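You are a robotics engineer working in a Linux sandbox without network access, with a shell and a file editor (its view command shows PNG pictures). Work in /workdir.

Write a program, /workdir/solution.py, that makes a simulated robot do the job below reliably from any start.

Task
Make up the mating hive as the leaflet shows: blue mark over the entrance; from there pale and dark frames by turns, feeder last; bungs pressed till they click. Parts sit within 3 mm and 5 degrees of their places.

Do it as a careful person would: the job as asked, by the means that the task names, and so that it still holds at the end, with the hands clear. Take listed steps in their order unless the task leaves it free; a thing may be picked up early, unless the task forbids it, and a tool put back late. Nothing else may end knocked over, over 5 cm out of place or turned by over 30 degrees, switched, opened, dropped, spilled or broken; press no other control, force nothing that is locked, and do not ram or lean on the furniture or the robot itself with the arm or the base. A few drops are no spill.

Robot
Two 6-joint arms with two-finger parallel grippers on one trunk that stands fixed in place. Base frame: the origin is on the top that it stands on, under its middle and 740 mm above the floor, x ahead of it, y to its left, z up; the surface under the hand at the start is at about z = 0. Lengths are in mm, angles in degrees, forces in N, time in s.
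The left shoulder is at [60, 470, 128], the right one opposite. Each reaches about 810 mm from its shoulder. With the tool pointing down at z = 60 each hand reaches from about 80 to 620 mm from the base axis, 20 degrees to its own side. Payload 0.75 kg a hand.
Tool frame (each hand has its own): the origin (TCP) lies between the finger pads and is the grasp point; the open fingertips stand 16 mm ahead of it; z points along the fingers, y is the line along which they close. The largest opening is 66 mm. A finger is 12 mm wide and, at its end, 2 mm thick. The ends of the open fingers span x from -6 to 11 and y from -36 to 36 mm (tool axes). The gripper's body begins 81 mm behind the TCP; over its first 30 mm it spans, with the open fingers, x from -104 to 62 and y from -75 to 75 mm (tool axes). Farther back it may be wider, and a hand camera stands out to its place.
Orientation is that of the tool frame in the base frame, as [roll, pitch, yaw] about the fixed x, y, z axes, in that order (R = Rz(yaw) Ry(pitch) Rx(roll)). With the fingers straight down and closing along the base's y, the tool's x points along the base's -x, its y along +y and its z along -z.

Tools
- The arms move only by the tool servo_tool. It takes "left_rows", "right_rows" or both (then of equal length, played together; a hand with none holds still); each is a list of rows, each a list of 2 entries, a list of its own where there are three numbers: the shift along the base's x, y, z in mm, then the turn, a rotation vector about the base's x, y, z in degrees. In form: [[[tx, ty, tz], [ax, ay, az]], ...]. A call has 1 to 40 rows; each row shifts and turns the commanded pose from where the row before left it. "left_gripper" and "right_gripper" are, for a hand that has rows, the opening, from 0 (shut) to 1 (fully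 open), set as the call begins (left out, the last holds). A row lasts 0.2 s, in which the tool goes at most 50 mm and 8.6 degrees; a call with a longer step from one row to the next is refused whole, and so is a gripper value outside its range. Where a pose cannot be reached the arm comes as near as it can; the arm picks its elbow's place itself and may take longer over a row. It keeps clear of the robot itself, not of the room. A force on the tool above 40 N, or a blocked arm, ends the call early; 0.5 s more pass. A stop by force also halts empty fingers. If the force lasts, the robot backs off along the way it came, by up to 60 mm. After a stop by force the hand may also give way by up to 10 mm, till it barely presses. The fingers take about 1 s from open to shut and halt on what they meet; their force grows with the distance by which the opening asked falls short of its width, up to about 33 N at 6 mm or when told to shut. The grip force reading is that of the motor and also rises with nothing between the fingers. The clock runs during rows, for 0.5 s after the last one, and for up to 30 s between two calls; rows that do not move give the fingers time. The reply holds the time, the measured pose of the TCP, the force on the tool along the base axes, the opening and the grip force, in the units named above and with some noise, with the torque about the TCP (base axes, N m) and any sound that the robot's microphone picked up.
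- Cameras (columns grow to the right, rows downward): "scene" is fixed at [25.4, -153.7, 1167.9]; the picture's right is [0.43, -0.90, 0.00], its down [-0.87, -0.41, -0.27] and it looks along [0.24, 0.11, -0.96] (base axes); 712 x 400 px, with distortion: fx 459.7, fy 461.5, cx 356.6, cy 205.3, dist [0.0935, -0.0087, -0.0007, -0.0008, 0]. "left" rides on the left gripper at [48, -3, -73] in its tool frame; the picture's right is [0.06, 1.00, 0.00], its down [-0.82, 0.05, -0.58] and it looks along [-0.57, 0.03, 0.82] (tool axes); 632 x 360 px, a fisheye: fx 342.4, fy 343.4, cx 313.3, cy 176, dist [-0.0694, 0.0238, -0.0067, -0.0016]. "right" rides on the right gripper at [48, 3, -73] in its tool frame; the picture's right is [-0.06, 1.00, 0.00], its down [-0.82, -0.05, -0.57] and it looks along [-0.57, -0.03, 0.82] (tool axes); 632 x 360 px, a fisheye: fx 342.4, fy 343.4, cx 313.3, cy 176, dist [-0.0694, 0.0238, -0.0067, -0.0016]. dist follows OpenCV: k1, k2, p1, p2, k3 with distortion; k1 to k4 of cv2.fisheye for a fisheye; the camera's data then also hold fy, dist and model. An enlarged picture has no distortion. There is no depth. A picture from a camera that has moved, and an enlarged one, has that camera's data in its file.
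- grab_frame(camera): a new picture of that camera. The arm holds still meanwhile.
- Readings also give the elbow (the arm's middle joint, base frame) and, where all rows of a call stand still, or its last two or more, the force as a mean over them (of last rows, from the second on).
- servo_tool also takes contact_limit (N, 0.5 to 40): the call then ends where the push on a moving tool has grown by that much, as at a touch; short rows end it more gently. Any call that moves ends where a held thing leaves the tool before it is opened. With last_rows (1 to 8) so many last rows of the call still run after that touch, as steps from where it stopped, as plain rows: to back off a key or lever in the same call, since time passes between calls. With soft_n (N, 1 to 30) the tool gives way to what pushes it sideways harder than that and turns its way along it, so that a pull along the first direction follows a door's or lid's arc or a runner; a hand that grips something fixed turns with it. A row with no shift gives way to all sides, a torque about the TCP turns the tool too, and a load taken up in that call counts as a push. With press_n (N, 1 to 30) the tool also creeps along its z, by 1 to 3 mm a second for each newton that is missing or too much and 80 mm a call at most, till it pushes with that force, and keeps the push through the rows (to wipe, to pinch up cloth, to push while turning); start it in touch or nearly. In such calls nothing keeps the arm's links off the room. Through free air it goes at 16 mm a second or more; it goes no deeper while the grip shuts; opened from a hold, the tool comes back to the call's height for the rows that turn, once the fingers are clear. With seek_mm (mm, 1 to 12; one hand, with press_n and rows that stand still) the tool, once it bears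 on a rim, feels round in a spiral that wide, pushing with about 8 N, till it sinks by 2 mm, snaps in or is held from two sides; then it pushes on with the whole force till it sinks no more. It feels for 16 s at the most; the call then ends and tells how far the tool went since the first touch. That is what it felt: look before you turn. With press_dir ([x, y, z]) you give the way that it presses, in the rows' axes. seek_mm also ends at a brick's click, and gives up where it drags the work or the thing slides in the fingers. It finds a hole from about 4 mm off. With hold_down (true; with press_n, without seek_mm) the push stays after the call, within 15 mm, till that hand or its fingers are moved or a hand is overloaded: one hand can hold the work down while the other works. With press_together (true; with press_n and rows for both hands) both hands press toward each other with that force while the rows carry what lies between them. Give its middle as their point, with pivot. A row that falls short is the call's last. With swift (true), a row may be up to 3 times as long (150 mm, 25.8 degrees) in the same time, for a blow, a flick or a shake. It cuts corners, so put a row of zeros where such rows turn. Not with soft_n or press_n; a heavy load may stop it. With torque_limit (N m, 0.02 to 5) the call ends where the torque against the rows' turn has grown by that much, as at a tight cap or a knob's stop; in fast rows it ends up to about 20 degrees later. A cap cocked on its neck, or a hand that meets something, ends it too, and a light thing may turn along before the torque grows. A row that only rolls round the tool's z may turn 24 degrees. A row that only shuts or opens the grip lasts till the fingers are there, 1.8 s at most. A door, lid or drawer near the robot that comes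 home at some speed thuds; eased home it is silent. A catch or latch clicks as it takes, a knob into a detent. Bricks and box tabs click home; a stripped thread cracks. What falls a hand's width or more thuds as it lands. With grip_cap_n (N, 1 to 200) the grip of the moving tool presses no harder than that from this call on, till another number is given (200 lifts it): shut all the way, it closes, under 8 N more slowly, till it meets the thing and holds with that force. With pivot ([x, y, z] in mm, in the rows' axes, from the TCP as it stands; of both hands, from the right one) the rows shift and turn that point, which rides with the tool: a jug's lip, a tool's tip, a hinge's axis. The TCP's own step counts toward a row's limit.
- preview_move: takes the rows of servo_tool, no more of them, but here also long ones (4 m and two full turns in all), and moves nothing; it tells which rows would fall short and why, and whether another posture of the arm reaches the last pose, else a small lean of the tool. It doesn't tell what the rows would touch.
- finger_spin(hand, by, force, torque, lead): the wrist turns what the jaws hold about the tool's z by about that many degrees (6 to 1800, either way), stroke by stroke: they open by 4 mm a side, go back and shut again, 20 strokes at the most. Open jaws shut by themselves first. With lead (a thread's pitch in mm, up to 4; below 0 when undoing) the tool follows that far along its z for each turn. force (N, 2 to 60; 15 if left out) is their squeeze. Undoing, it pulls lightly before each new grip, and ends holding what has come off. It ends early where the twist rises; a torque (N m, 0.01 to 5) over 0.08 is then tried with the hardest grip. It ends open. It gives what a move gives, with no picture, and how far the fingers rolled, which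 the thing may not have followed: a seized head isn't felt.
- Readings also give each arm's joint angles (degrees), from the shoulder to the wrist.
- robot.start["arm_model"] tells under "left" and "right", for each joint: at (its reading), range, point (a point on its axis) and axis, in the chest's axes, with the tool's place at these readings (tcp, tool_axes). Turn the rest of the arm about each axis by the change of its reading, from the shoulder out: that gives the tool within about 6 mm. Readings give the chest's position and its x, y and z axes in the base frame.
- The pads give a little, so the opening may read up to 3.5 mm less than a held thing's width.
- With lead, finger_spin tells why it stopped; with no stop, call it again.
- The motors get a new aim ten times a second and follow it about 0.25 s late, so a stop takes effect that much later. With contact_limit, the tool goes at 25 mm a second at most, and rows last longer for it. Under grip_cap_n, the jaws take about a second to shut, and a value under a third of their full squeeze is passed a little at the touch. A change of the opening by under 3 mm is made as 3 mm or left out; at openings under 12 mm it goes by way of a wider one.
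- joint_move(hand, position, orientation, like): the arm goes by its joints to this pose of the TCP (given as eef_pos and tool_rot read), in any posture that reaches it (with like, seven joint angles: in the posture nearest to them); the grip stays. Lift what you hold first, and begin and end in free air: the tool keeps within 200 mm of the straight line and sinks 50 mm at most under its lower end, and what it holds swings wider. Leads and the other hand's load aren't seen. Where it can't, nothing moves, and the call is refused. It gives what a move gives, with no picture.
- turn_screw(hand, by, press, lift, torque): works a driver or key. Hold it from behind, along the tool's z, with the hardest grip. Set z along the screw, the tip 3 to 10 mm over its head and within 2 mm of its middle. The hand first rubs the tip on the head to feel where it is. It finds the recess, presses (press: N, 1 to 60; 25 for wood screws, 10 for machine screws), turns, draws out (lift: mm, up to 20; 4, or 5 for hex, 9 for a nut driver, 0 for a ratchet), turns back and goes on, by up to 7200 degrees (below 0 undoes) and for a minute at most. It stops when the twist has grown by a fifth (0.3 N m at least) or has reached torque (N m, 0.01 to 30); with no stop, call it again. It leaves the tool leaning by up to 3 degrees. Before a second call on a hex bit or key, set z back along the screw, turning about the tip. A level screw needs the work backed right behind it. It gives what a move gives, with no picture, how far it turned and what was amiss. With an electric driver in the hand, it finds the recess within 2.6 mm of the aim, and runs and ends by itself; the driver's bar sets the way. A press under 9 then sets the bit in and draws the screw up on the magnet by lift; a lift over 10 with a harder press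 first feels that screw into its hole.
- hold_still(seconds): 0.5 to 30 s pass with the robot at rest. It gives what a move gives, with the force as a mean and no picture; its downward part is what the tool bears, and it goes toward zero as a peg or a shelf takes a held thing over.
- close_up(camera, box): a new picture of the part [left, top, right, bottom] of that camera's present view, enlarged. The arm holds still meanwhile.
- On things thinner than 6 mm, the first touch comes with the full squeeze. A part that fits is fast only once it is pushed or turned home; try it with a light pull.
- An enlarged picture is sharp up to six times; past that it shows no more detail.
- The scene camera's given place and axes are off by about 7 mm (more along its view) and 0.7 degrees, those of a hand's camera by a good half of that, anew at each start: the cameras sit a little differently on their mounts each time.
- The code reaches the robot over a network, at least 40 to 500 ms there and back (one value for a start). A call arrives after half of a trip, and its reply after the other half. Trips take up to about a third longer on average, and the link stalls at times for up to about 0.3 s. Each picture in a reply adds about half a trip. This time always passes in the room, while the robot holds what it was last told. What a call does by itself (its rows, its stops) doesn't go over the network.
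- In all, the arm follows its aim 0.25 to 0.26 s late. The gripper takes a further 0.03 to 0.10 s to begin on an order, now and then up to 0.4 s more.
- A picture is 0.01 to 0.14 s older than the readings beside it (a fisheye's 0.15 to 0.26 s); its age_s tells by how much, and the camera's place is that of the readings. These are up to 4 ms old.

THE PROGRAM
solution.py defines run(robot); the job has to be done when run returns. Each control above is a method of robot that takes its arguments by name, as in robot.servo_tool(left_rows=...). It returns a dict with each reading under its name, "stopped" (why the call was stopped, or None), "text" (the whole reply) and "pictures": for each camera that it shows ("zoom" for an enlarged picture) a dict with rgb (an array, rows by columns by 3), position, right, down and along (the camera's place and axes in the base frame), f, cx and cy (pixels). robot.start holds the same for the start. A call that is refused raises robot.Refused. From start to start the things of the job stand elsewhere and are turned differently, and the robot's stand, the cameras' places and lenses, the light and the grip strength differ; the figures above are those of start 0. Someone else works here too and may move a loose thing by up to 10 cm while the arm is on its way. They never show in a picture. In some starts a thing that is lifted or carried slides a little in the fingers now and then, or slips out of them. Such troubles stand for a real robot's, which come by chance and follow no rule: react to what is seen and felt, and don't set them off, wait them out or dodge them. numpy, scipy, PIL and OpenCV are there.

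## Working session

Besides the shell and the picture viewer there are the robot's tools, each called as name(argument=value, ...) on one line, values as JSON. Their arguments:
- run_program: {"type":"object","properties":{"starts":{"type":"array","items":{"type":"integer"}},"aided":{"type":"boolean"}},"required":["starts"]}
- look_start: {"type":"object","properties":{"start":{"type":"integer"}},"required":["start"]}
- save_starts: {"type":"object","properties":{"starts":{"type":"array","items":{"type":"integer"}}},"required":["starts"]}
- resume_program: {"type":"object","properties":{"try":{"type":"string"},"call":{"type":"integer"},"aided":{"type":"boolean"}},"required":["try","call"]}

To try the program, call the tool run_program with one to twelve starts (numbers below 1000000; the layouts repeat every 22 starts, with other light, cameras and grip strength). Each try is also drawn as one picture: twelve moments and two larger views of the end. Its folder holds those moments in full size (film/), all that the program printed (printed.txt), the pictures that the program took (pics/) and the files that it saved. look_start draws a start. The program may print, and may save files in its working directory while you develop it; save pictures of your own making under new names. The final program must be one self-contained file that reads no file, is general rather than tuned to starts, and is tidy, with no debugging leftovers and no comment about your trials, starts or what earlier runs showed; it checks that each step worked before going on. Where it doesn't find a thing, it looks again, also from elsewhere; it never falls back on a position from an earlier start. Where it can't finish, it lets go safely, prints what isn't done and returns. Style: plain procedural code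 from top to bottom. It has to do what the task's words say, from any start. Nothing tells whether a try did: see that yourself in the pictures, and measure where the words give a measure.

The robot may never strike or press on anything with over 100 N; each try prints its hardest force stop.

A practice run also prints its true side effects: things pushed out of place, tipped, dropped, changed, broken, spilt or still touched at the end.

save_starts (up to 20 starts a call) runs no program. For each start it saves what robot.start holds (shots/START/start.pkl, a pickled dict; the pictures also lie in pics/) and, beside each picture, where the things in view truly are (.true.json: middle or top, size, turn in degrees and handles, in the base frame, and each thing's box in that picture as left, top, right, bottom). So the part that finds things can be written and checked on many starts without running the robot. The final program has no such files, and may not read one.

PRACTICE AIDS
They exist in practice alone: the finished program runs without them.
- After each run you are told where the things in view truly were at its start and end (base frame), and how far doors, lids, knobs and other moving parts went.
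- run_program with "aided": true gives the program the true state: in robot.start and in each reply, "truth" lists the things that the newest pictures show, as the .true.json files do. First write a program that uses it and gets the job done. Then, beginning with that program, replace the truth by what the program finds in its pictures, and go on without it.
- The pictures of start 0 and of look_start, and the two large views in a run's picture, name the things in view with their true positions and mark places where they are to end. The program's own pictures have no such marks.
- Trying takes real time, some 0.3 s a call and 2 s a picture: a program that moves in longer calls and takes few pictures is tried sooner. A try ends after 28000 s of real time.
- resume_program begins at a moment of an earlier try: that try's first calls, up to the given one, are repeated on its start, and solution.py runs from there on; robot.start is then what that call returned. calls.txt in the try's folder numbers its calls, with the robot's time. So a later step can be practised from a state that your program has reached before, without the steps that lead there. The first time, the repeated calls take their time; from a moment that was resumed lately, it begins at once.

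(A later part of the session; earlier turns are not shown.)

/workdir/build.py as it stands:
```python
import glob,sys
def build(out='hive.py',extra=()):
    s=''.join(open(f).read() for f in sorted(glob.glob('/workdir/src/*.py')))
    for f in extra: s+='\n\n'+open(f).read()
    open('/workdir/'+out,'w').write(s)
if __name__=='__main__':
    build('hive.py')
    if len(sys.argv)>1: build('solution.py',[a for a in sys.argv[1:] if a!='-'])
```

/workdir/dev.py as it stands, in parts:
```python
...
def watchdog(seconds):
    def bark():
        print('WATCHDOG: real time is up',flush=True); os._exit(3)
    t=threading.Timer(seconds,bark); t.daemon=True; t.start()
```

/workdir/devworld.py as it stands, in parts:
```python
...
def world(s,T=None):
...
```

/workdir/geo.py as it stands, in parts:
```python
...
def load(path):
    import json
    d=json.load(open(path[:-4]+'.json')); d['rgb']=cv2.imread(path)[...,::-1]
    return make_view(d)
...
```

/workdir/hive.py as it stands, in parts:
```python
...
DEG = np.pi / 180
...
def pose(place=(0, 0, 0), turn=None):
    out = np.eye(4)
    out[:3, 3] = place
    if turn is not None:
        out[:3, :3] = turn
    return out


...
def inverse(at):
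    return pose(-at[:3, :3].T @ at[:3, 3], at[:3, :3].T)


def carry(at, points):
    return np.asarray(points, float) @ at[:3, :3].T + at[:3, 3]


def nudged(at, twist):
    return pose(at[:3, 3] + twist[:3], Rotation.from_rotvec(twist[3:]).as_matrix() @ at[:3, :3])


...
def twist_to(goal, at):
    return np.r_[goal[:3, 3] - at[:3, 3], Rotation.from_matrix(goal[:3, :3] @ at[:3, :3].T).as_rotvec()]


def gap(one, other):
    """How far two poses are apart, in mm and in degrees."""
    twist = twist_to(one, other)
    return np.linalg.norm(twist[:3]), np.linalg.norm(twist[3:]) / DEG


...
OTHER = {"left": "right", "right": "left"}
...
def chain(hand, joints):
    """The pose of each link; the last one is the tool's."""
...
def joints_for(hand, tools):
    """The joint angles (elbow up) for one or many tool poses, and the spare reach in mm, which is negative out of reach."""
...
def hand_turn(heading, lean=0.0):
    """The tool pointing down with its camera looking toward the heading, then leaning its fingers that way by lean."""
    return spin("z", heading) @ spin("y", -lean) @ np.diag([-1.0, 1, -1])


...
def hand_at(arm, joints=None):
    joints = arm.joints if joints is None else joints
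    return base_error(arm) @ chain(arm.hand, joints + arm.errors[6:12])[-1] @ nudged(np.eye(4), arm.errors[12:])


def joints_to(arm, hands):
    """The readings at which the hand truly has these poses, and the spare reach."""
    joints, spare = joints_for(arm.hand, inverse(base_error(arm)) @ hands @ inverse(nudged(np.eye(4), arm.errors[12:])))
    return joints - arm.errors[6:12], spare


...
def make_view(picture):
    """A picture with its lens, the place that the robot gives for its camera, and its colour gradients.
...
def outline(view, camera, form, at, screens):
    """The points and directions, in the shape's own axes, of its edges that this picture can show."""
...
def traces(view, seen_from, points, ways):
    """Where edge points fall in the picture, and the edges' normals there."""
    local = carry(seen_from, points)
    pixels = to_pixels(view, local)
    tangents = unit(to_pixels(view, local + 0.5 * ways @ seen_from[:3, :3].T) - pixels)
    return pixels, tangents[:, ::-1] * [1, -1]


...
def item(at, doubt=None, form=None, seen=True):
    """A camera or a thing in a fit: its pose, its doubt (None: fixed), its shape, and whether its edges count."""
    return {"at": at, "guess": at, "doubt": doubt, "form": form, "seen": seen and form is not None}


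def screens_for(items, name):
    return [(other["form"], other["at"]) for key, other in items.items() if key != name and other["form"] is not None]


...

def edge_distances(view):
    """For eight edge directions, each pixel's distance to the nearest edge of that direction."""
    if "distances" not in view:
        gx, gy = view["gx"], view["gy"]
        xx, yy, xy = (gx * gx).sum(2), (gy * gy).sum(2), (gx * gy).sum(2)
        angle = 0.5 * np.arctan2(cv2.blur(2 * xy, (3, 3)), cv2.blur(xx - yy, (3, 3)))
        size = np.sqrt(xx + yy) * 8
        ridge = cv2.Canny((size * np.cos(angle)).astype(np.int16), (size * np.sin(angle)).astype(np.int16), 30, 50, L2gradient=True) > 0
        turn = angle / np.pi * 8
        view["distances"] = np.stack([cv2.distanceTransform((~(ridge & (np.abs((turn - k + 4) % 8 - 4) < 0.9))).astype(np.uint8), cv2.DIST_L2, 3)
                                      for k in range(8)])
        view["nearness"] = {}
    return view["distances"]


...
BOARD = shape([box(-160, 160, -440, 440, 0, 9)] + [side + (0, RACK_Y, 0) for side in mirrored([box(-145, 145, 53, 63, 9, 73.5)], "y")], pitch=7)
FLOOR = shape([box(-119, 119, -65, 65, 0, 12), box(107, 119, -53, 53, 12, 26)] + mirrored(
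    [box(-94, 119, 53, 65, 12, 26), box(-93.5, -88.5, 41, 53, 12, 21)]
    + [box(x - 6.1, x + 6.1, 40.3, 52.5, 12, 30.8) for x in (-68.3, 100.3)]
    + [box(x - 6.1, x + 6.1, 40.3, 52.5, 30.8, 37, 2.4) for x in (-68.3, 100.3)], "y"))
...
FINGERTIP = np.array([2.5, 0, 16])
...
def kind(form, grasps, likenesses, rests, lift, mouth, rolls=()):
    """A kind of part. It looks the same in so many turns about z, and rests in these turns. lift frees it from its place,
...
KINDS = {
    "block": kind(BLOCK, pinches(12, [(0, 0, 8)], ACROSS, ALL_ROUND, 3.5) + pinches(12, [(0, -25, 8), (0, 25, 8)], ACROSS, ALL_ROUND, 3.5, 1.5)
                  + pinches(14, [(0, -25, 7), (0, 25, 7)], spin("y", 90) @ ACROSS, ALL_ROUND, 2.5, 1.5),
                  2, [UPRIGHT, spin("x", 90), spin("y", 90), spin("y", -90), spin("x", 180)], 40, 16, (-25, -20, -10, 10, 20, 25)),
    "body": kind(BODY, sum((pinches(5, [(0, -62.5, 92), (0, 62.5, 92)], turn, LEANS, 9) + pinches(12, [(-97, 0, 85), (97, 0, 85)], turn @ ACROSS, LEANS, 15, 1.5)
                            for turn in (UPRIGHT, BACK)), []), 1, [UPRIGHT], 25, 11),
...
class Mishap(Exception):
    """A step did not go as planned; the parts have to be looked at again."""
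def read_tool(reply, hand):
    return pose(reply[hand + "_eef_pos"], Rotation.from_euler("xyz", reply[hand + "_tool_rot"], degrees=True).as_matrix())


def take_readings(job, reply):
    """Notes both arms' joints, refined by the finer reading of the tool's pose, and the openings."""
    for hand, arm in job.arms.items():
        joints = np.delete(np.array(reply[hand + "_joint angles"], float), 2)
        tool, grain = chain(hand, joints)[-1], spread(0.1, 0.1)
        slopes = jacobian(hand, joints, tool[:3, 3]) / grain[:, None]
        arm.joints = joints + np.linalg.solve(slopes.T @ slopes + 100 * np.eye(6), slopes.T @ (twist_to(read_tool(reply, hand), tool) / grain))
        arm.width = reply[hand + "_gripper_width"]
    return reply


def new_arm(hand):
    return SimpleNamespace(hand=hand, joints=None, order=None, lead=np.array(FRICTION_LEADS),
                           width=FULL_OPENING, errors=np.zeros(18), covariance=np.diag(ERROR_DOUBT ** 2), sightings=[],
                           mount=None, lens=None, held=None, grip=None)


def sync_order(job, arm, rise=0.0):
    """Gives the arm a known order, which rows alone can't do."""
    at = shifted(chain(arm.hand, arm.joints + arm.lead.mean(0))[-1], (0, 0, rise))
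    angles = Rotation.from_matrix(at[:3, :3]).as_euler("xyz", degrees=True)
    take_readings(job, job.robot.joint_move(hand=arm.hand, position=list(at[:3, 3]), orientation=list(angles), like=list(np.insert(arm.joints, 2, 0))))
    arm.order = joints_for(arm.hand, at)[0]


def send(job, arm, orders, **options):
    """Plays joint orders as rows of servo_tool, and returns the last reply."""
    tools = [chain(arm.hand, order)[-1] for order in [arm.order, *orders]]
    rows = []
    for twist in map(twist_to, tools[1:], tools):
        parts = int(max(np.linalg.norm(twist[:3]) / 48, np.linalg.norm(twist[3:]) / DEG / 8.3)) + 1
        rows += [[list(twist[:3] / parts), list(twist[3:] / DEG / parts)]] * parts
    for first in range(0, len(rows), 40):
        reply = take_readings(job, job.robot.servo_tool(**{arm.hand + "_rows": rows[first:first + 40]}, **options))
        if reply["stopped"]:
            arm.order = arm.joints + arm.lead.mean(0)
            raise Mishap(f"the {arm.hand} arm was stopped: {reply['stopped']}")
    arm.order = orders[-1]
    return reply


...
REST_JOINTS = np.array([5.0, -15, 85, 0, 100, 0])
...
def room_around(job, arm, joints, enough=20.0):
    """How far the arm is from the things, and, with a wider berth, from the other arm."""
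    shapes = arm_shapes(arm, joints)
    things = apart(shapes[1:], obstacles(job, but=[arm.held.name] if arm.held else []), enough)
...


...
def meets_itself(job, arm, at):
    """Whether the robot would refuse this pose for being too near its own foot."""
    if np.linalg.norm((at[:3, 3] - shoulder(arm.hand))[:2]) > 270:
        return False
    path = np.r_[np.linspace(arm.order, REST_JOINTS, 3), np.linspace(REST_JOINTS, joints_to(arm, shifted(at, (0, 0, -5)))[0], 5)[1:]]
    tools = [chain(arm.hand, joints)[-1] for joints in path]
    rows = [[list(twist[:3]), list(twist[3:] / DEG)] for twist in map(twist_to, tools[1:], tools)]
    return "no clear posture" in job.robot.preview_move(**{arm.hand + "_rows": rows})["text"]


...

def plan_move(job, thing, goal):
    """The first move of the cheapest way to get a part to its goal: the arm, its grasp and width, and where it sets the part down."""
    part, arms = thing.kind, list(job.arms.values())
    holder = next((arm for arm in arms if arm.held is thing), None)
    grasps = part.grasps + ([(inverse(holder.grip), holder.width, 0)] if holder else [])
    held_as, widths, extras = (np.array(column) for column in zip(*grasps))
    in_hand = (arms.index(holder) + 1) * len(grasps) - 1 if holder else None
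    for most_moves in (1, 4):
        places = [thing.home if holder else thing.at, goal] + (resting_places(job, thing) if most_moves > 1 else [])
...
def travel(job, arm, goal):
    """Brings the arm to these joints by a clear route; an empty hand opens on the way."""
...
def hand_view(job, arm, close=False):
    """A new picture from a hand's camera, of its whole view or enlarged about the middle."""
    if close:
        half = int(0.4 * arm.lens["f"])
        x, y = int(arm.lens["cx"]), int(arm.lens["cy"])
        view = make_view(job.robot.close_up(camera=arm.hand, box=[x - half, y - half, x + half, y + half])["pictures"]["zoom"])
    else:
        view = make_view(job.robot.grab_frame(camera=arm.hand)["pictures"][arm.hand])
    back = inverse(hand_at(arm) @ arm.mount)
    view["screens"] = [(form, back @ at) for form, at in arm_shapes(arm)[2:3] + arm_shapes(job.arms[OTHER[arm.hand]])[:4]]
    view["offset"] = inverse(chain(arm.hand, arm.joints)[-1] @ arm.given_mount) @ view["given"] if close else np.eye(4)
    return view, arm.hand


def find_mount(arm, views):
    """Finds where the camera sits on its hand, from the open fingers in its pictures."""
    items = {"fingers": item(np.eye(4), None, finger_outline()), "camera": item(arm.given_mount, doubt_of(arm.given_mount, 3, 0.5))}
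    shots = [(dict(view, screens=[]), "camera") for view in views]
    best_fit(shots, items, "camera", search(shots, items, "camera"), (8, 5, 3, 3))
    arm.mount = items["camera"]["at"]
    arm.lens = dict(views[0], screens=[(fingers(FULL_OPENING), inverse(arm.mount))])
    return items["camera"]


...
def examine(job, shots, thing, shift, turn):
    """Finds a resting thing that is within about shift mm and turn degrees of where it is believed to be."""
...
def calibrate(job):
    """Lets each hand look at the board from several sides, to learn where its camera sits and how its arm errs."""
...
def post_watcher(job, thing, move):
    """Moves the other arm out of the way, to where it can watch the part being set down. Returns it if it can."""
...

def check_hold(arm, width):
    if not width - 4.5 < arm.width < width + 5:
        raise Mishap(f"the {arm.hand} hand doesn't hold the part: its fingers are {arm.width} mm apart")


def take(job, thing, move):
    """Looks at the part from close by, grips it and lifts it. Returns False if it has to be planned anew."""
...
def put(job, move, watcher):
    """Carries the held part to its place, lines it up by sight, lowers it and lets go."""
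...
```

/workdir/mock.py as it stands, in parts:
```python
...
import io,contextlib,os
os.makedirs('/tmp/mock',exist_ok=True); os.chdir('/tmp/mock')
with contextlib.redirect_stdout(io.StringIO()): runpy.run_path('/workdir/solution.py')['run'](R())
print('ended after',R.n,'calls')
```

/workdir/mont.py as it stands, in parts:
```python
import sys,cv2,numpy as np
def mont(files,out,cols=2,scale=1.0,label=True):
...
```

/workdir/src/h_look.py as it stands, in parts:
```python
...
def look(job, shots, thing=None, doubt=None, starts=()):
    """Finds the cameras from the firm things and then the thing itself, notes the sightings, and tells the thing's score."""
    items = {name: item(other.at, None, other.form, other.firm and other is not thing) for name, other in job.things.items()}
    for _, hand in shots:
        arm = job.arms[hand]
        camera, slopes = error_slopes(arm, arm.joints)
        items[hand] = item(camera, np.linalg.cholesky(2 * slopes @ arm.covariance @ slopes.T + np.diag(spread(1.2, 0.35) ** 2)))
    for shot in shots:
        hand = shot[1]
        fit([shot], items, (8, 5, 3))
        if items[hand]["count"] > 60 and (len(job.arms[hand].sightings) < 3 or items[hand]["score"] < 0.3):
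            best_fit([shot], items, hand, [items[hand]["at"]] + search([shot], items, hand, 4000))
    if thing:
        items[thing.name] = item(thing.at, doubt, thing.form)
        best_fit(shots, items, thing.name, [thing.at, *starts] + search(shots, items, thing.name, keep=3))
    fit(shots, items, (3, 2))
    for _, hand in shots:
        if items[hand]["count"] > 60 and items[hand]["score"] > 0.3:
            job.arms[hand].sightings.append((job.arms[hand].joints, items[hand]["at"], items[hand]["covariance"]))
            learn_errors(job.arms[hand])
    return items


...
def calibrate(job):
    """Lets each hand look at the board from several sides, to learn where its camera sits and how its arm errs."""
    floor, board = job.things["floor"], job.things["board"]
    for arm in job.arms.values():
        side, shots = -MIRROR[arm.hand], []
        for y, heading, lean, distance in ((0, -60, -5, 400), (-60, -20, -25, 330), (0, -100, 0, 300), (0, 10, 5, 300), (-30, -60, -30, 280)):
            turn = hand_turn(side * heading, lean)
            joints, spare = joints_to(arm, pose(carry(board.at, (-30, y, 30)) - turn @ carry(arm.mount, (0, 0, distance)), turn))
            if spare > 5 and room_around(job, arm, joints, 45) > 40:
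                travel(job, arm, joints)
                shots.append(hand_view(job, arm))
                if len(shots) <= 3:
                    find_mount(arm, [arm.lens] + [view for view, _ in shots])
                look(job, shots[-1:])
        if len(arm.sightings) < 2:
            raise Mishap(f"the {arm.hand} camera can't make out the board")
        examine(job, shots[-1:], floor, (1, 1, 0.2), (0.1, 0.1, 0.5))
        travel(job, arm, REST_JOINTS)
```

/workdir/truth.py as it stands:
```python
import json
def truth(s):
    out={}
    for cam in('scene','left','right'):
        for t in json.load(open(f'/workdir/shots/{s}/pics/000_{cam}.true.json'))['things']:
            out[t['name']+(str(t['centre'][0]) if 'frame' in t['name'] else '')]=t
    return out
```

```bash
cd /workdir; python3 - <<'EOF'
s=open('/workdir/src/h_look.py').read()
s=s.replace('''    view["offset"] = inverse(chain(arm.hand, arm.joints)[-1] @ arm.given_mount) @ view["given"] if close else np.eye(4)\n''','')
open('/workdir/src/h_look.py','w').write(s)
s=open('/workdir/src/f_motion.py').read()
s=s.replace("mount=None, lens=None,","given_mount=None, mount=None, lens=None,")
open('/workdir/src/f_motion.py','w').write(s)
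EOF
cat > src/k_job.py <<'EOF'


# ---------------------------------------------------------------------------
# The job.
# ---------------------------------------------------------------------------

def begin(robot):
    job = SimpleNamespace(robot=robot, arms={hand: new_arm(hand) for hand in OTHER}, things={})
    take_readings(job, robot.start)
    for hand, arm in job.arms.items():
        view = make_view(robot.start["pictures"][hand])
        arm.given_mount = inverse(read_tool(robot.start, hand)) @ view["given"]
        find_mount(arm, [view])
        sync_order(job, arm, 30)
    return job


def misplaced(thing, goal):
    """How far a part is from its place, as a share of what is allowed."""
    middle = pose(thing.kind.middle)
    if thing.form["drums"]:
        return max(gap(thing.at @ middle, goal @ middle)[0] / 2.2, np.arccos(min(thing.at[:3, 2] @ goal[:3, 2], 1)) / DEG / 8)
    return min(max(np.divide(gap(thing.at @ middle, goal @ like @ middle), (2.2, 3.5))) for like in thing.kind.likenesses)


def install(job, thing, goal):
    """Brings one part to its place and makes sure that it sits there."""
    for _ in range(12):
        move = plan_move(job, thing, goal)
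        watcher = post_watcher(job, thing, move)
        if not move.arm.held and not take(job, thing, move):
            continue
        put(job, move, watcher)
        shots = [hand_view(job, move.arm)] + ([hand_view(job, watcher, close=True)] if watcher else [])
        if examine(job, shots, thing, 2.5, 2.5) and misplaced(thing, goal) < 1:
            return True
    return False
EOF
cat > devhook.py <<'EOF'
# practice only: logging hooks, appended to hive.py
def hook(robot,seconds):
    import sys,time,pickle; sys.path.insert(0,'/workdir')
    import dev; dev.watchdog(seconds); G=globals(); S=SimpleNamespace(n=0,t0=time.time(),calls=0,leads=[],looks=[]); G['DEV']=S
    def wrap(name):
        def deco(f):
            old=G[name]; G[name]=lambda *a,**k:f(old,*a,**k)
        return deco
    def say(*a): print(f'[{time.time()-S.t0:4.0f} c{S.calls}]',*a,flush=True)
    G['say']=say
    for m in ('servo_tool','joint_move','grab_frame','close_up','preview_move','hold_still'):
        def count(m=m,old=getattr(robot,m)):
            def f(**k):
                S.calls+=1; r=old(**k); S.last=r
                if 'truth' in r and m in('grab_frame','close_up'): S.truth=r['truth']
                for key in r:
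                    if 'sound' in key or 'hear' in key: say('   SOUND',key,r[key])
                return r
            return f
        try: setattr(robot,m,count())
        except Exception as e: print('no hook',e)
    def overlay(view,camera,items,focus):
        im=np.clip(view['rgb'],0,255).astype(np.uint8)[...,::-1].copy()
        for n,t in items.items():
            if t['seen']:
                p,w=outline(view,camera,t['form'],t['at'],screens_for(items,n))
                if len(p):
                    for q in traces(view,inverse(camera)@t['at'],p,w)[0]: cv2.circle(im,tuple(np.round(q*16).astype(int)),11,(255,0,255) if n==focus else (255,160,0),-1,cv2.LINE_AA,4)
        return im
    G['overlay']=overlay
    @wrap('look')
    def _(old,job,shots,thing=None,*a,**k):
        before={h:(hand_at(job.arms[h]) if h in job.arms else None) for _,h in shots}; at=thing.at if thing else None
        state=pickle.dumps(dict(things={n:(t.at,t.firm) for n,t in job.things.items()},arms={h:{k:(v.name if k=='held' and v else v) for k,v in vars(x).items() if k!='lens'} for h,x in job.arms.items()},
            shots=[({k:(v.astype(np.uint8) if k=='rgb' else v) for k,v in view.items() if k not in('gx','gy','distances','nearness','screens')},h) for view,h in shots],thing=thing.name if thing else None,a=a))
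        items=old(job,shots,thing,*a,**k); S.n+=1; open(f'look{S.n:03d}.pkl','wb').write(state); out=f'  look{S.n}'
        for view,h in shots:
            cv2.imwrite(f'ov{S.n:03d}_{h}.jpg',overlay(view,items[h]['at'],items,thing.name if thing else None))
            if before[h] is not None:
                e=twist_to(hand_at(job.arms[h]),before[h]); out+=f" {h[0]}:{items[h]['count']}/{items[h]['score']:.2f} d{e[:3].round(1)}{np.linalg.norm(e[3:])/DEG:.1f}"
        if thing:
            r=items[thing.name]; e=twist_to(r['at'],at); out+=f" | {thing.name} {r['count']}/{r['score']:.2f} at{r['at'][:3,3].round(1)} d{e[:3].round(1)}{(e[3:]/DEG).round(1)}"
        say(out); return items
    @wrap('find_mount')
    def _(old,arm,views):
        r=old(arm,views); e=twist_to(arm.mount,arm.given_mount); say('  mount',arm.hand,r['count'],round(r['score'],2),e[:3].round(1),(e[3:]/DEG).round(2)); return r
    @wrap('plan_move')
    def _(old,job,thing,goal):
        m=old(job,thing,goal); z=m.hand[:3,2]
        say('PLAN',thing.name,m.arm.hand,'held' if m.arm.held else '','w',m.width,'tip',carry(m.grasp,FINGERTIP).round(),f"lean {np.degrees(np.arccos(-z[2])):.0f}@{np.degrees(np.arctan2(z[1],z[0])):.0f} cam{'under' if m.hand[2,0]<0 else 'top'}",'goal' if m.last else 'REST',m.place[:3,3].round(1)); return m
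    @wrap('settle')
    def _(old,job,arm,goal,point=FINGERTIP,*a,**k):
        c=S.calls; old(job,arm,goal,point,*a,**k); say('   settle',S.calls-c,(carry(hand_at(arm),point)-carry(goal,point)).round(1),round(gap(hand_at(arm),goal)[1],1))
    @wrap('lower')
    def _(old,job,arm,goal,*a,**k):
        r=old(job,arm,goal,*a,**k); e=twist_to(hand_at(arm),goal); say('   lower',e[:3].round(1),(e[3:]/DEG).round(1),'F',S.last.get(arm.hand+'_force'),'w',arm.width); return r
    @wrap('check_hold')
    def _(old,arm,width):
        if abs(arm.width-getattr(S,'w',0))>0.25: say('   width',arm.width,'of',width)
        S.w=arm.width; old(arm,width)
    @wrap('drive')
    def _(old,job,arm,path,pace=30.0,free=True,**k):
        q0=arm.joints; r=old(job,arm,path,pace,free,**k); path=np.array(path)
        S.leads.append((arm.hand,q0,path[-1],path[-1]-path[max(len(path)-2,0)],arm.order,arm.joints,free,arm.held.name if arm.held else None))
        if len(S.leads)%20==0: pickle.dump(S.leads,open('leads.pkl','wb'))
        if np.abs(arm.joints-path[-1]).max()>3: say('   OFF',arm.hand,(arm.joints-path[-1]).round(1),r['text'][-200:].replace('\n',' '))
        return r
    return S
def truth_things(robot,start=None):
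    import devworld
    T={t['name']+(str(t['centre'][0]) if 'frame' in t['name'] else ''):t for t in (robot.start['truth'] if isinstance(robot.start['truth'],list) else robot.start['truth']['things'])}
    out=devworld.world(None,T)
    for n,t in out.items():
        t.kind=None if t.kind is None else KINDS[next(k for k,v in devworld.KINDS.items() if v is t.kind)]
        t.form=t.kind.form if t.kind else {'board':BOARD,'floor':FLOOR}[n]
    return out
EOF
cat > x2.py <<'EOF'
def run(robot):
    S=hook(robot,900)
    job=begin(robot); job.things=truth_things(robot)
    for arm in job.arms.values(): travel(job,arm,REST_JOINTS)
    calibrate(job)
    for arm in job.arms.values(): say(arm.hand,arm.errors[:3],arm.errors[3:6]/DEG,arm.errors[6:12],arm.errors[12:15],arm.errors[15:]/DEG)
    T=job.things
    install(job,T['block'],T['floor'].at@pose((-81.5,0,12)))
    install(job,T['body'],T['floor'].at@pose((16,0,26))); T['body'].firm=True
    install(job,T['feeder'],T['body'].at@pose((78,0,12)))
    install(job,T['pale frame 1'],T['body'].at@pose((-78,0,12)))
EOF
sed -i 's/for _ in range(12):\n        move/XX/' src/k_job.py; sed -i '0,/for _ in range(12):/s//for _ in range(2):/' src/k_job.py; python3 build.py devhook.py x2.py
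cat > fake.py <<'EOF'
# crude kinematic stand-in for dry runs: exact arms, the start's pictures, every grip succeeds
import pickle,runpy,sys,os,numpy as np
sys.path.insert(0,'/workdir')
from hive import *
from truth import truth
s=int(sys.argv[1]) if len(sys.argv)>1 else 0
class R:
    Refused=KeyError
    def __init__(r):
        r.start=pickle.load(open(f'/workdir/shots/{s}/start.pkl','rb')); r.start['truth']=list(truth(s).values())
        r.T={h:read_tool(r.start,h) for h in OTHER}; r.w={h:66. for h in OTHER}
    def reply(r):
        o={'stopped':None,'text':''}
        for h in OTHER:
            o[h+'_eef_pos']=r.T[h][:3,3]; o[h+'_tool_rot']=Rotation.from_matrix(r.T[h][:3,:3]).as_euler('xyz',degrees=True)
            o[h+'_joint angles']=np.insert(joints_for(h,r.T[h])[0],2,0); o[h+'_gripper_width']=r.w[h]; o[h+'_force']=[0,0,0]
        return o
    def servo_tool(r,**k):
        for h in OTHER:
            for t,a in k.get(h+'_rows',[]): assert np.linalg.norm(t)<=50 and np.linalg.norm(a)<=8.6; r.T[h]=nudged(r.T[h],np.r_[t,np.array(a)*DEG])
            if h+'_gripper' in k: r.w[h]=k[h+'_gripper']*66 if k[h+'_gripper'] else r.w[h]-12
        return r.reply()
    def joint_move(r,hand,position,orientation,like=None): r.T[hand]=pose(position,Rotation.from_euler('xyz',orientation,degrees=True).as_matrix()); return r.reply()
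    def preview_move(r,**k): return {'text':''}
    def hold_still(r,**k): return r.reply()
    def grab_frame(r,camera): return {'pictures':{camera:r.start['pictures'][camera]}}
    def close_up(r,camera,box): return {'pictures':{'zoom':r.start['pictures'][camera]}}
os.makedirs('/tmp/mock',exist_ok=True); os.chdir('/tmp/mock')
G={}; exec(compile(open('/workdir/solution.py').read(),'solution.py','exec'),G)
def look(job,shots,thing=None,doubt=None,starts=()):
    items={n:item(t.at,None,t.form,False) for n,t in job.things.items()}
    for _,h in shots:
        a=job.arms[h]; items[h]=item(hand_at(a)@a.mount); a.sightings.append(0)
    for t in items.values(): t['count']=100; t['score']=.6
    return items
G['look']=look
G['run'](R())
EOF
timeout 300 python3 fake.py 2>&1 | grep -v look | cut -c1-150 | tail -50
```

```text
[   0 c0]   mount left 84 0.91 [-3.   2.2 -0.7] [ 0.01 -0.26 -0.5 ]
[   0 c1]   mount right 84 0.69 [ 2.9  4.  -1.1] [-0.19  0.01 -0.12]
[   1 c6]   mount left 168 0.91 [-2.9  2.1 -0.6] [-0.03 -0.3  -0.54]
[   1 c8]   mount left 252 0.91 [-2.9  2.1 -0.6] [-0.05 -0.32 -0.56]
[   2 c11]   mount right 168 0.69 [ 3.   4.  -1.1] [-0.2  -0.01 -0.13]
[   2 c13]   mount right 252 0.69 [ 3.   4.  -1.1] [-0.21 -0.02 -0.13]
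[   3 c15]   mount right 336 0.69 [ 3.   4.  -1.1] [-0.22 -0.03 -0.14]
[   3 c16] left [0. 0. 0.] [0. 0. 0.] [0. 0. 0. 0. 0. 0.] [0. 0. 0.] [0. 0. 0.]
[   3 c16] right [0. 0. 0.] [0. 0. 0.] [0. 0. 0. 0. 0. 0.] [0. 0. 0.] [0. 0. 0.]
[   3 c16] PLAN block left  w 12 tip [-0.  1.  5.] lean 10@-90 camunder goal [292.5 -50.   21. ]
[   4 c22]    settle 0 [-0.5 -0.2 -0.2] 0.1
[   4 c23]    settle 0 [-0.  0. -0.] 0.0
[   4 c24]    width 12.0 of 12
[   4 c31]    settle 0 [-0.3  0.5 -2. ] 0.3
[   4 c35]    lower [-0.1  0.1 -3.6] [ 0.1  0.  -0. ] F [0, 0, 0] w 12.0
Traceback (most recent call last):
  File "/workdir/fake.py", line 37, in <module>
    G['run'](R())
    ~~~~~~~~^^^^^
  File "solution.py", line 1244, in run
    install(job,T['block'],T['floor'].at@pose((-81.5,0,12)))
    ~~~~~~~^^^^^^^^^^^^^^^^^^^^^^^^^^^^^^^^^^^^^^^^^^^^^^^^^
  File "solution.py", line 1148, in install
    move = plan_move(job, thing, goal)
  File "solution.py", line 1165, in <lambda>
    old=G[name]; G[name]=lambda *a,**k:f(old,*a,**k)
                                       ~^^^^^^^^^^^^
  File "solution.py", line 1207, in _
    m=old(job,thing,goal); z=m.hand[:3,2]
  File "solution.py", line 905, in plan_move
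    raise Mishap(f"no hand can bring the {thing.name} to its place")
Mishap: no hand can bring the block to its place
```

```bash
cd /workdir; python3 - <<'EOF'
s=open('/workdir/src/h_look.py').read()
a=s.index('    floor, board = job.things["floor"]')
s=s[:a]+'''    floor, board = job.things["floor"], job.things["board"]
    for arm in job.arms.values():
        hands, views = [], [arm.lens]
        for y, heading, lean, distance in product((-80, 0), range(0, 360, 20), (-35, -20, -5, 10), (260, 320, 380)):
            turn = hand_turn(heading, lean)
            hands.append(pose(carry(board.at, (-30, y, 30)) - turn @ carry(arm.mount, (0, 0, distance)), turn))
        options, spare = joints_to(arm, np.array(hands))
        options = [joints for joints in options[(spare > 15) & (np.abs(options[:, 5]) < 130)] if room_around(job, arm, joints, 55) > 50]
        distances = -np.abs(np.array(options) - REST_JOINTS).sum(1)
        for count in range(5):
            joints = options[distances.argmax()]
            travel(job, arm, joints)
            shots = [hand_view(job, arm)]
            if count < 2:
                views.append(shots[0][0])
                find_mount(arm, views)
            examine(job, shots, floor, (1, 1, 0.2), (0.1, 0.1, 0.5))
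            distances = np.minimum(distances if count else np.inf, np.linalg.norm((np.array(options) - joints) * (2, 2, 2, 1, 1, 0.4), axis=1))
        if len(arm.sightings) < 2:
            raise Mishap(f"the {arm.hand} camera can't make out the board")
        travel(job, arm, REST_JOINTS)
'''
s=s.replace('other.firm and other is not thing)','other.firm)')
open('/workdir/src/h_look.py','w').write(s)
EOF
cat > x2.py <<'EOF'
def run(robot):
    S=hook(robot,900)
    job=begin(robot); job.things=truth_things(robot)
    for arm in job.arms.values(): travel(job,arm,REST_JOINTS)
    calibrate(job)
    for arm in job.arms.values(): say(arm.hand,arm.errors[:3],arm.errors[3:6]/DEG,arm.errors[6:12],arm.errors[12:15],arm.errors[15:]/DEG)
    T=job.things
    for name,on,off in (('block','floor',(-81.5,0,12)),('body','floor',(16,0,26)),('feeder','body',(78,0,12)),('pale frame 1','body',(-78,0,12))):
        goal=T[on].at@pose(off)
        try: say('RESULT',name,install(job,T[name],goal),twist_to(T[name].at,goal)[:3].round(1))
        except Mishap as e:
            say('MISHAP',e)
            if hasattr(robot,'reply'): T[name].at=goal
            else: return
        T['body'].firm=name!='block'
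EOF
python3 build.py devhook.py x2.py; timeout 300 python3 fake.py 2>&1 | grep -v look | cut -c1-150 | tail -12
```

```text
[   7 c168]    settle 0 [-0. -0. -0.] 0.0
[   7 c169]    settle 0 [-0. -0. -0.] 0.0
[   7 c175]    settle 0 [-0.  0.  1.] 0.0
[   7 c178]    settle 0 [-0. -0.  1.] 0.0
[   7 c183]    lower [-0. -0. -3.] [-0.  0. -0.] F [0, 0, 0] w 31.6
[   7 c188] PLAN pale frame 1 right  w 31.6 tip [-0. -0. 75.] lean 0@-132 camtop goal [312.  -50.   43.9]
[   8 c191]    settle 0 [-0. -0. -0.] 0.0
[   8 c192]    settle 0 [-0. -0. -0.] 0.0
[   8 c197]    settle 0 [0. 0. 1.] 0.0
[   8 c200]    settle 0 [-0. -0.  1.] 0.0
[   8 c205]    lower [-0. -0. -3.] [-0.  0. -0.] F [0, 0, 0] w 31.6
[   8 c210] RESULT pale frame 1 False [-0. -0. -3.]
```

run_program(starts=[0], aided=true)

```text
start 0: the program ran to its end; ended at 279 s after 145 calls; force stops 0; side effects: none; picture: runs/013_start0/film.png
truly, at the start (base frame, mm): entrance block middle [212.0, 174.0, 15.0], turned -18.0 degrees; hive body middle [405.0, 125.0, 59.0], turned -90.0 degrees; pale wax frame middle [417.0, -225.0, 56.0], turned -90.0 degrees; dark comb frame middle [249.0, -225.0, 56.0], turned -90.0 degrees; pale wax frame middle [291.0, -225.0, 56.0], turned -90.0 degrees; dark comb frame middle [333.0, -225.0, 56.0], turned -90.0 degrees; pale wax frame middle [501.0, -225.0, 56.0], turned -90.0 degrees; dark comb frame middle [459.0, -225.0, 56.0], turned -90.0 degrees; frame feeder middle [375.0, -225.0, 56.0], turned -90.0 degrees; hive inner cover middle [408.0, 344.0, 27.0], turned -111.0 degrees; hive roof middle [398.0, -426.0, 32.0], turned 111.0 degrees; feed bung middle [131.0, 269.0, 11.0], turned 16.0 degrees; queen cell bung middle [143.0, 369.0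, 11.0], turned 163.0 degrees; hive floor middle [374.0, -50.0, 28.0], turned -90.0 degrees; hive work board middle [375.0, -50.0, 40.0], turned -90.0 degrees; hive leaflet middle [671.0, 31.0, 133.0], turned -92.0 degrees
truly, at the end (base frame, mm): entrance block middle [294.0, -51.0, 28.0], turned 90.0 degrees; hive body middle [391.0, -51.0, 86.0], turned -90.0 degrees; pale wax frame middle [417.0, -225.0, 56.0], turned -90.0 degrees; dark comb frame middle [249.0, -225.0, 56.0], turned -90.0 degrees; pale wax frame middle [312.0, -51.0, 91.0], turned -90.0 degrees; dark comb frame middle [333.0, -225.0, 56.0], turned -90.0 degrees; pale wax frame middle [501.0, -225.0, 56.0], turned -90.0 degrees; dark comb frame middle [459.0, -225.0, 56.0], turned -90.0 degrees; frame feeder middle [470.0, -50.0, 91.0], turned -89.0 degrees; hive inner cover middle [408.0, 344.0, 27.0], turned -111.0 degrees; hive roof middle [398.0, -426.0, 32.0], turned 111.0 degrees; feed bung middle [131.0, 269.0, 11.0], turned 16.0 degrees; queen cell bung middle [143.0, 369.0, 11.0], turned 163.0 degrees; hive floor middle [374.0, -50.0, 28.0], turned -90.0 degrees; hive work board middle [375.0, -50.0, 40.0], turned -90.0 degrees; hive leaflet middle [671.0, 31.0, 133.0], turned -92.0 degrees
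| body 733/0.54 at[389.1 -48.   51.6] d[-0.1  1.7 -1.5][0.5 0.  0. ]
[ 156 c69]    settle 3 [ 0.1  0.3 -1. ] 0.2
[ 161 c72]    lower [ 0.3 -0.1 -0.2] [-0.1 -0.1  0.1] F [-0.2, -2.9, 4.4] w 4.6
[ 169 c77]   look16 l:530/0.63 d[-0.2  0.2 -0.1]0.1 r:795/0.60 d[-0.3  0.1 -0.3]0.1 | body 862/0.60 at[390.2 -49.9  35.8] d[0.  0.1 0.2][ 0.1 -0.1 -0.1]
[ 169 c77] RESULT body True [ 0.6 -0.2  0.1]
[ 169 c77] PLAN feeder right  w 31.6 tip [ 2. -0. 76.] lean 35@-0 camtop goal [468.1 -49.9  48.1]
[ 177 c80]   look17 r:349/0.64 d[0.7 0.4 0.3]0.1 | feeder 153/0.65 at[ 373.3 -223.9   11.8] d[-1.7  1.1 -0.7][1.2 1.3 0.4]
[ 179 c82]    settle 0 [-0.5 -0.4 -0.3] 0.6
[ 193 c88]    settle 5 [1.9 1.9 1.9] 0.3
[ 194 c89]    width 31.1 of 31.6
[ 209 c94]   look18 r:409/0.66 d[-0.9 -0.4  0.2]0.3 l:644/0.51 d[-1.5  2.4 -1.1]0.4 | feeder 224/0.45 at[465.6 -54.  139. ] d[-0.2 -3.9  1.7][-3.3 -0.4 -0.9]
[ 214 c96]    settle 2 [ 0.7  0.2 -0.8] 0.3
[ 220 c99]   look19 r:353/0.73 d[ 0.2  0.3 -0.5]0.1 l:554/0.56 d[-0.2 -0.1  0.1]0.1 | feeder 176/0.53 at[467.1 -48.4  79.5] d[ 0.2  1.5 -0.8][0.7 0.4 0.2]
[ 227 c104]    settle 5 [-0.2 -0.8  0. ] 0.3
[ 236 c109]    lower [0.8 0.1 1. ] [-0.3 -0.4  0.5] F [-0.5, 3.5, 6.8] w 31.1
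[ 245 c114]   look20 r:577/0.59 d[ 0.   0.4 -0.5]0.1 l:615/0.59 d[-0.2 -0.1 -0.1]0.0 | feeder 282/0.55 at[468.1 -49.1  47.9] d[-1.4  1.1 -1.3][1.  1.7 0.5]
[ 245 c114] RESULT feeder True [-0.   0.8 -0.2]
[ 245 c114] PLAN pale frame 1 right  w 31.6 tip [ 0.  0. 75.] lean 0@-15 camunder goal [312.1 -49.8  47.5]
[ 254 c118]   look21 r:560/0.57 d[-0.7  0.7 -0.1]0.2 | pale frame 1 158/0.59 at[ 290.  -225.2   12.4] d[-1.  -0.2 -0.1][-0.4  0.1 -0.1]
[ 257 c120]    settle 0 [ 0.7 -1.3 -0.7] 0.3
[ 259 c123]    settle 2 [0.1 0.3 0.6] 0.4
[ 261 c124]    width 30.8 of 31.6
[ 275 c129]   look22 r:491/0.57 d[-0.3  0.  -0.3]0.2 l:724/0.57 d[ 0.6  0.6 -0.3]0.2 | pale frame 1 329/0.52 at[312.5 -49.2 141.3] d[ 0.5 -0.4 -0.2][-0.5 -0.1  0.2]
[ 278 c131]    settle 2 [ 0.7 -0.2 -2.1] 0.3
[ 284 c134]   look23 r:469/0.52 d[ 0.  -0.1  0.1]0.1 l:653/0.59 d[-0.1 -0.1 -0.1]0.0 | pale frame 1 242/0.44 at[313.1 -50.8  82.8] d[ 0.4 -0.6  0.2][-0.2 -0.3 -0.2]
[ 286 c135]    settle 1 [ 0.4  0.4 -0.1] 0.4
[ 295 c140]    lower [-0.9 -0.4  0.1] [-0.2  0.3  0.1] F [-0.7, -1.0, 17.6] w 30.8
[ 302 c145]   look24 r:634/0.56 d[ 0.   0.5 -0.5]0.0 l:687/0.61 d[-0.   0.1 -0.1]0.1 | pale frame 1 191/0.60 at[310.7 -50.4  46.8] d[-0.1  0.1 -0.9][-0.1  0.1  0. ]
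[ 302 c145] RESULT pale frame 1 True [-1.4 -0.5 -0.8]
```

```bash
cd /workdir; head -42 runs/013_start0/printed.txt | cut -c1-170; cd runs/013_start0; python3 ../../mont.py ../../v/a.png 3 0.8 ov012_*.jpg ov013_left.jpg ov015_*.jpg ov017_right.jpg; python3 ../../mont.py ../../v/b.png 3 0.9 ov019_*.jpg ov024_left.jpg
```

```text
[   0 c0]   mount left 84 0.91 [-3.   2.2 -0.7] [ 0.01 -0.26 -0.5 ]
[   1 c1]   mount right 84 0.69 [ 2.9  4.  -1.2] [-0.19  0.01 -0.12]
[  10 c6]   mount left 168 0.9 [-3.   2.1 -0.7] [-0.02 -0.29 -0.53]
[  11 c6]   look1 l:713/0.64 d[-5.2 -3.8  5.2]2.3 | floor 470/0.64 at[374.  -50.7   9.1] d[-0.  -0.7  0.1][-0.  -0.   0.4]
[  15 c8]   mount left 252 0.89 [-3.   2.1 -0.7] [-0.02 -0.28 -0.54]
[  16 c8]   look2 l:510/0.60 d[ 4.3 -0.5 -1.5]0.3 | floor 307/0.57 at[374.2 -50.6   9.2] d[0.2 0.1 0.1][-0.   0.  -0.5]
[  21 c10]   look3 l:518/0.61 d[ 0.9 -0.9 -0.4]0.4 | floor 355/0.61 at[373.5 -50.3   9.3] d[-0.7  0.3  0.1][ 0.  -0.   0.1]
[  25 c12]   look4 l:480/0.59 d[ 0.4 -0.4  0.3]0.3 | floor 277/0.58 at[373.8 -50.4   9.4] d[ 0.4 -0.1  0. ][-0. -0.  0.]
[  29 c14]   look5 l:574/0.65 d[-0.4  1.8 -1.2]0.4 | floor 427/0.62 at[373.9 -49.8   9.5] d[0.1 0.6 0.1][ 0.  -0.  -0.1]
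[  39 c17]   mount right 168 0.73 [ 2.9  4.2 -1.2] [-0.14  0.04 -0.07]
[  39 c17]   look6 r:661/0.64 d[-2.9  1.   6.3]5.6 | floor 462/0.64 at[374.2 -49.5   9.5] d[0.2 0.2 0. ][ 0. -0. -0.]
[  45 c19]   mount right 252 0.78 [ 2.9  4.3 -1.1] [-0.12  0.04 -0.02]
[  45 c19]   look7 r:597/0.58 d[-5.   5.8 -3.1]1.0 | floor 455/0.54 at[373.8 -49.4   9.5] d[-0.4  0.1  0. ][0. 0. 0.]
[  54 c22]   look8 r:533/0.56 d[ 0.5  4.1 -0.5]0.5 | floor 314/0.53 at[373.5 -49.4   9.5] d[-0.3  0.1  0. ][0.  0.  0.1]
[  58 c24]   look9 r:502/0.65 d[ 0.1 -1.5  1. ]0.3 | floor 332/0.66 at[373.4 -49.9   9.6] d[-0.  -0.5  0.1][-0. -0.  0.]
[  66 c27]   look10 r:510/0.62 d[ 0.1  0.1 -0.5]0.1 | floor 402/0.59 at[373.6 -49.7   9.7] d[0.2 0.2 0. ][ 0.  -0.  -0.1]
[  71 c28] left [-2.52  1.06  2.74] [ 0.25 -0.11  0.11] [ 0.32  0.14  0.34  0.02 -1.92  1.75] [ 1.75 -1.15 -3.16] [-0.04 -0.04 -0.05]
[  71 c28] right [-1.81 -4.27  1.9 ] [-0.23  0.21 -0.13] [ 0.    0.03 -0.63  1.23 -0.67  5.  ] [ 1.52  0.61 -1.12] [ 0.06 -0.15  0.13]
[  71 c28] PLAN block left  w 12 tip [0. 1. 5.] lean 10@-90 camtop goal [292.1 -49.7  21.6]
[  78 c31]   look11 l:146/0.70 d[-0.3 -1.  -0.7]0.2 | block 68/0.88 at[212.  172.6   8.6] d[-1.  -1.1  0.5][ 0.1  0.1 -0.2]
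[  80 c33]    settle 0 [ 0.8  0.4 -0.9] 0.4
[  82 c34]    settle 0 [0.5 0.1 0.9] 0.3
[  84 c35]    width 10.8 of 12
[ 105 c42]   look12 l:94/0.74 d[-1.  -0.3  0. ]0.0 r:560/0.62 d[-0.4 -0.8 -3.1]0.2 | block 172/0.73 at[291.4 -48.   41.9] d[-1.1  0.9 -0.1][-0.4 -0.3  0.1]
[ 107 c43]    settle 1 [-0.   0.1 -0.5] 0.2
[ 114 c47]    lower [ 0.8 -0.5 -0. ] [ 0.1 -0.2  0.2] F [1.1, -1.9, 8.8] w 10.8
[ 121 c52]   look13 l:175/0.67 d[-0.1 -0.  -0.6]0.1 r:620/0.63 d[-0.  -0.  -0.5]0.1 | block 204/0.80 at[293.3 -50.1  21.5] d[ 0.3  0.1 -0.1][ 0.1 -0.2 -0. ]
[ 121 c52] RESULT block True [ 1.2 -0.4 -0.1]
[ 121 c52] PLAN body left  w 5 tip [ 4. 62. 84.] lean 25@-0 camtop goal [389.6 -49.7  35.7]
[ 133 c56]   look14 l:576/0.62 d[-1.1  0.6 -0.9]0.1 | body 348/0.56 at[404.2 125.3   9.3] d[-0.8  0.3  0.3][0.1 0.  0.1]
[ 135 c58]    settle 0 [-1.2  0.6  1.9] 0.3
[ 136 c59]    settle 0 [ 0.2 -0.5  0.8] 0.4
[ 138 c60]    width 4.6 of 5
[ 151 c66]   look15 l:314/0.48 d[-0.1  0.5 -0.5]0.1 r:736/0.59 d[-0.3 -0.1  0. ]0.1 | body 733/0.54 at[389.1 -48.   51.6] d[-0.1  1.7 -1.5][0.5 0.  0. ]
[ 156 c69]    settle 3 [ 0.1  0.3 -1. ] 0.2
[ 161 c72]    lower [ 0.3 -0.1 -0.2] [-0.1 -0.1  0.1] F [-0.2, -2.9, 4.4] w 4.6
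[ 169 c77]   look16 l:530/0.63 d[-0.2  0.2 -0.1]0.1 r:795/0.60 d[-0.3  0.1 -0.3]0.1 | body 862/0.60 at[390.2 -49.9  35.8] d[0.  0.1 0.2][ 0.1 -0.1 -0.1]
[ 169 c77] RESULT body True [ 0.6 -0.2  0.1]
[ 169 c77] PLAN feeder right  w 31.6 tip [ 2. -0. 76.] lean 35@-0 camtop goal [468.1 -49.9  48.1]
[ 177 c80]   look17 r:349/0.64 d[0.7 0.4 0.3]0.1 | feeder 153/0.65 at[ 373.3 -223.9   11.8] d[-1.7  1.1 -0.7][1.2 1.3 0.4]
[ 179 c82]    settle 0 [-0.5 -0.4 -0.3] 0.6
[ 193 c88]    settle 5 [1.9 1.9 1.9] 0.3
```

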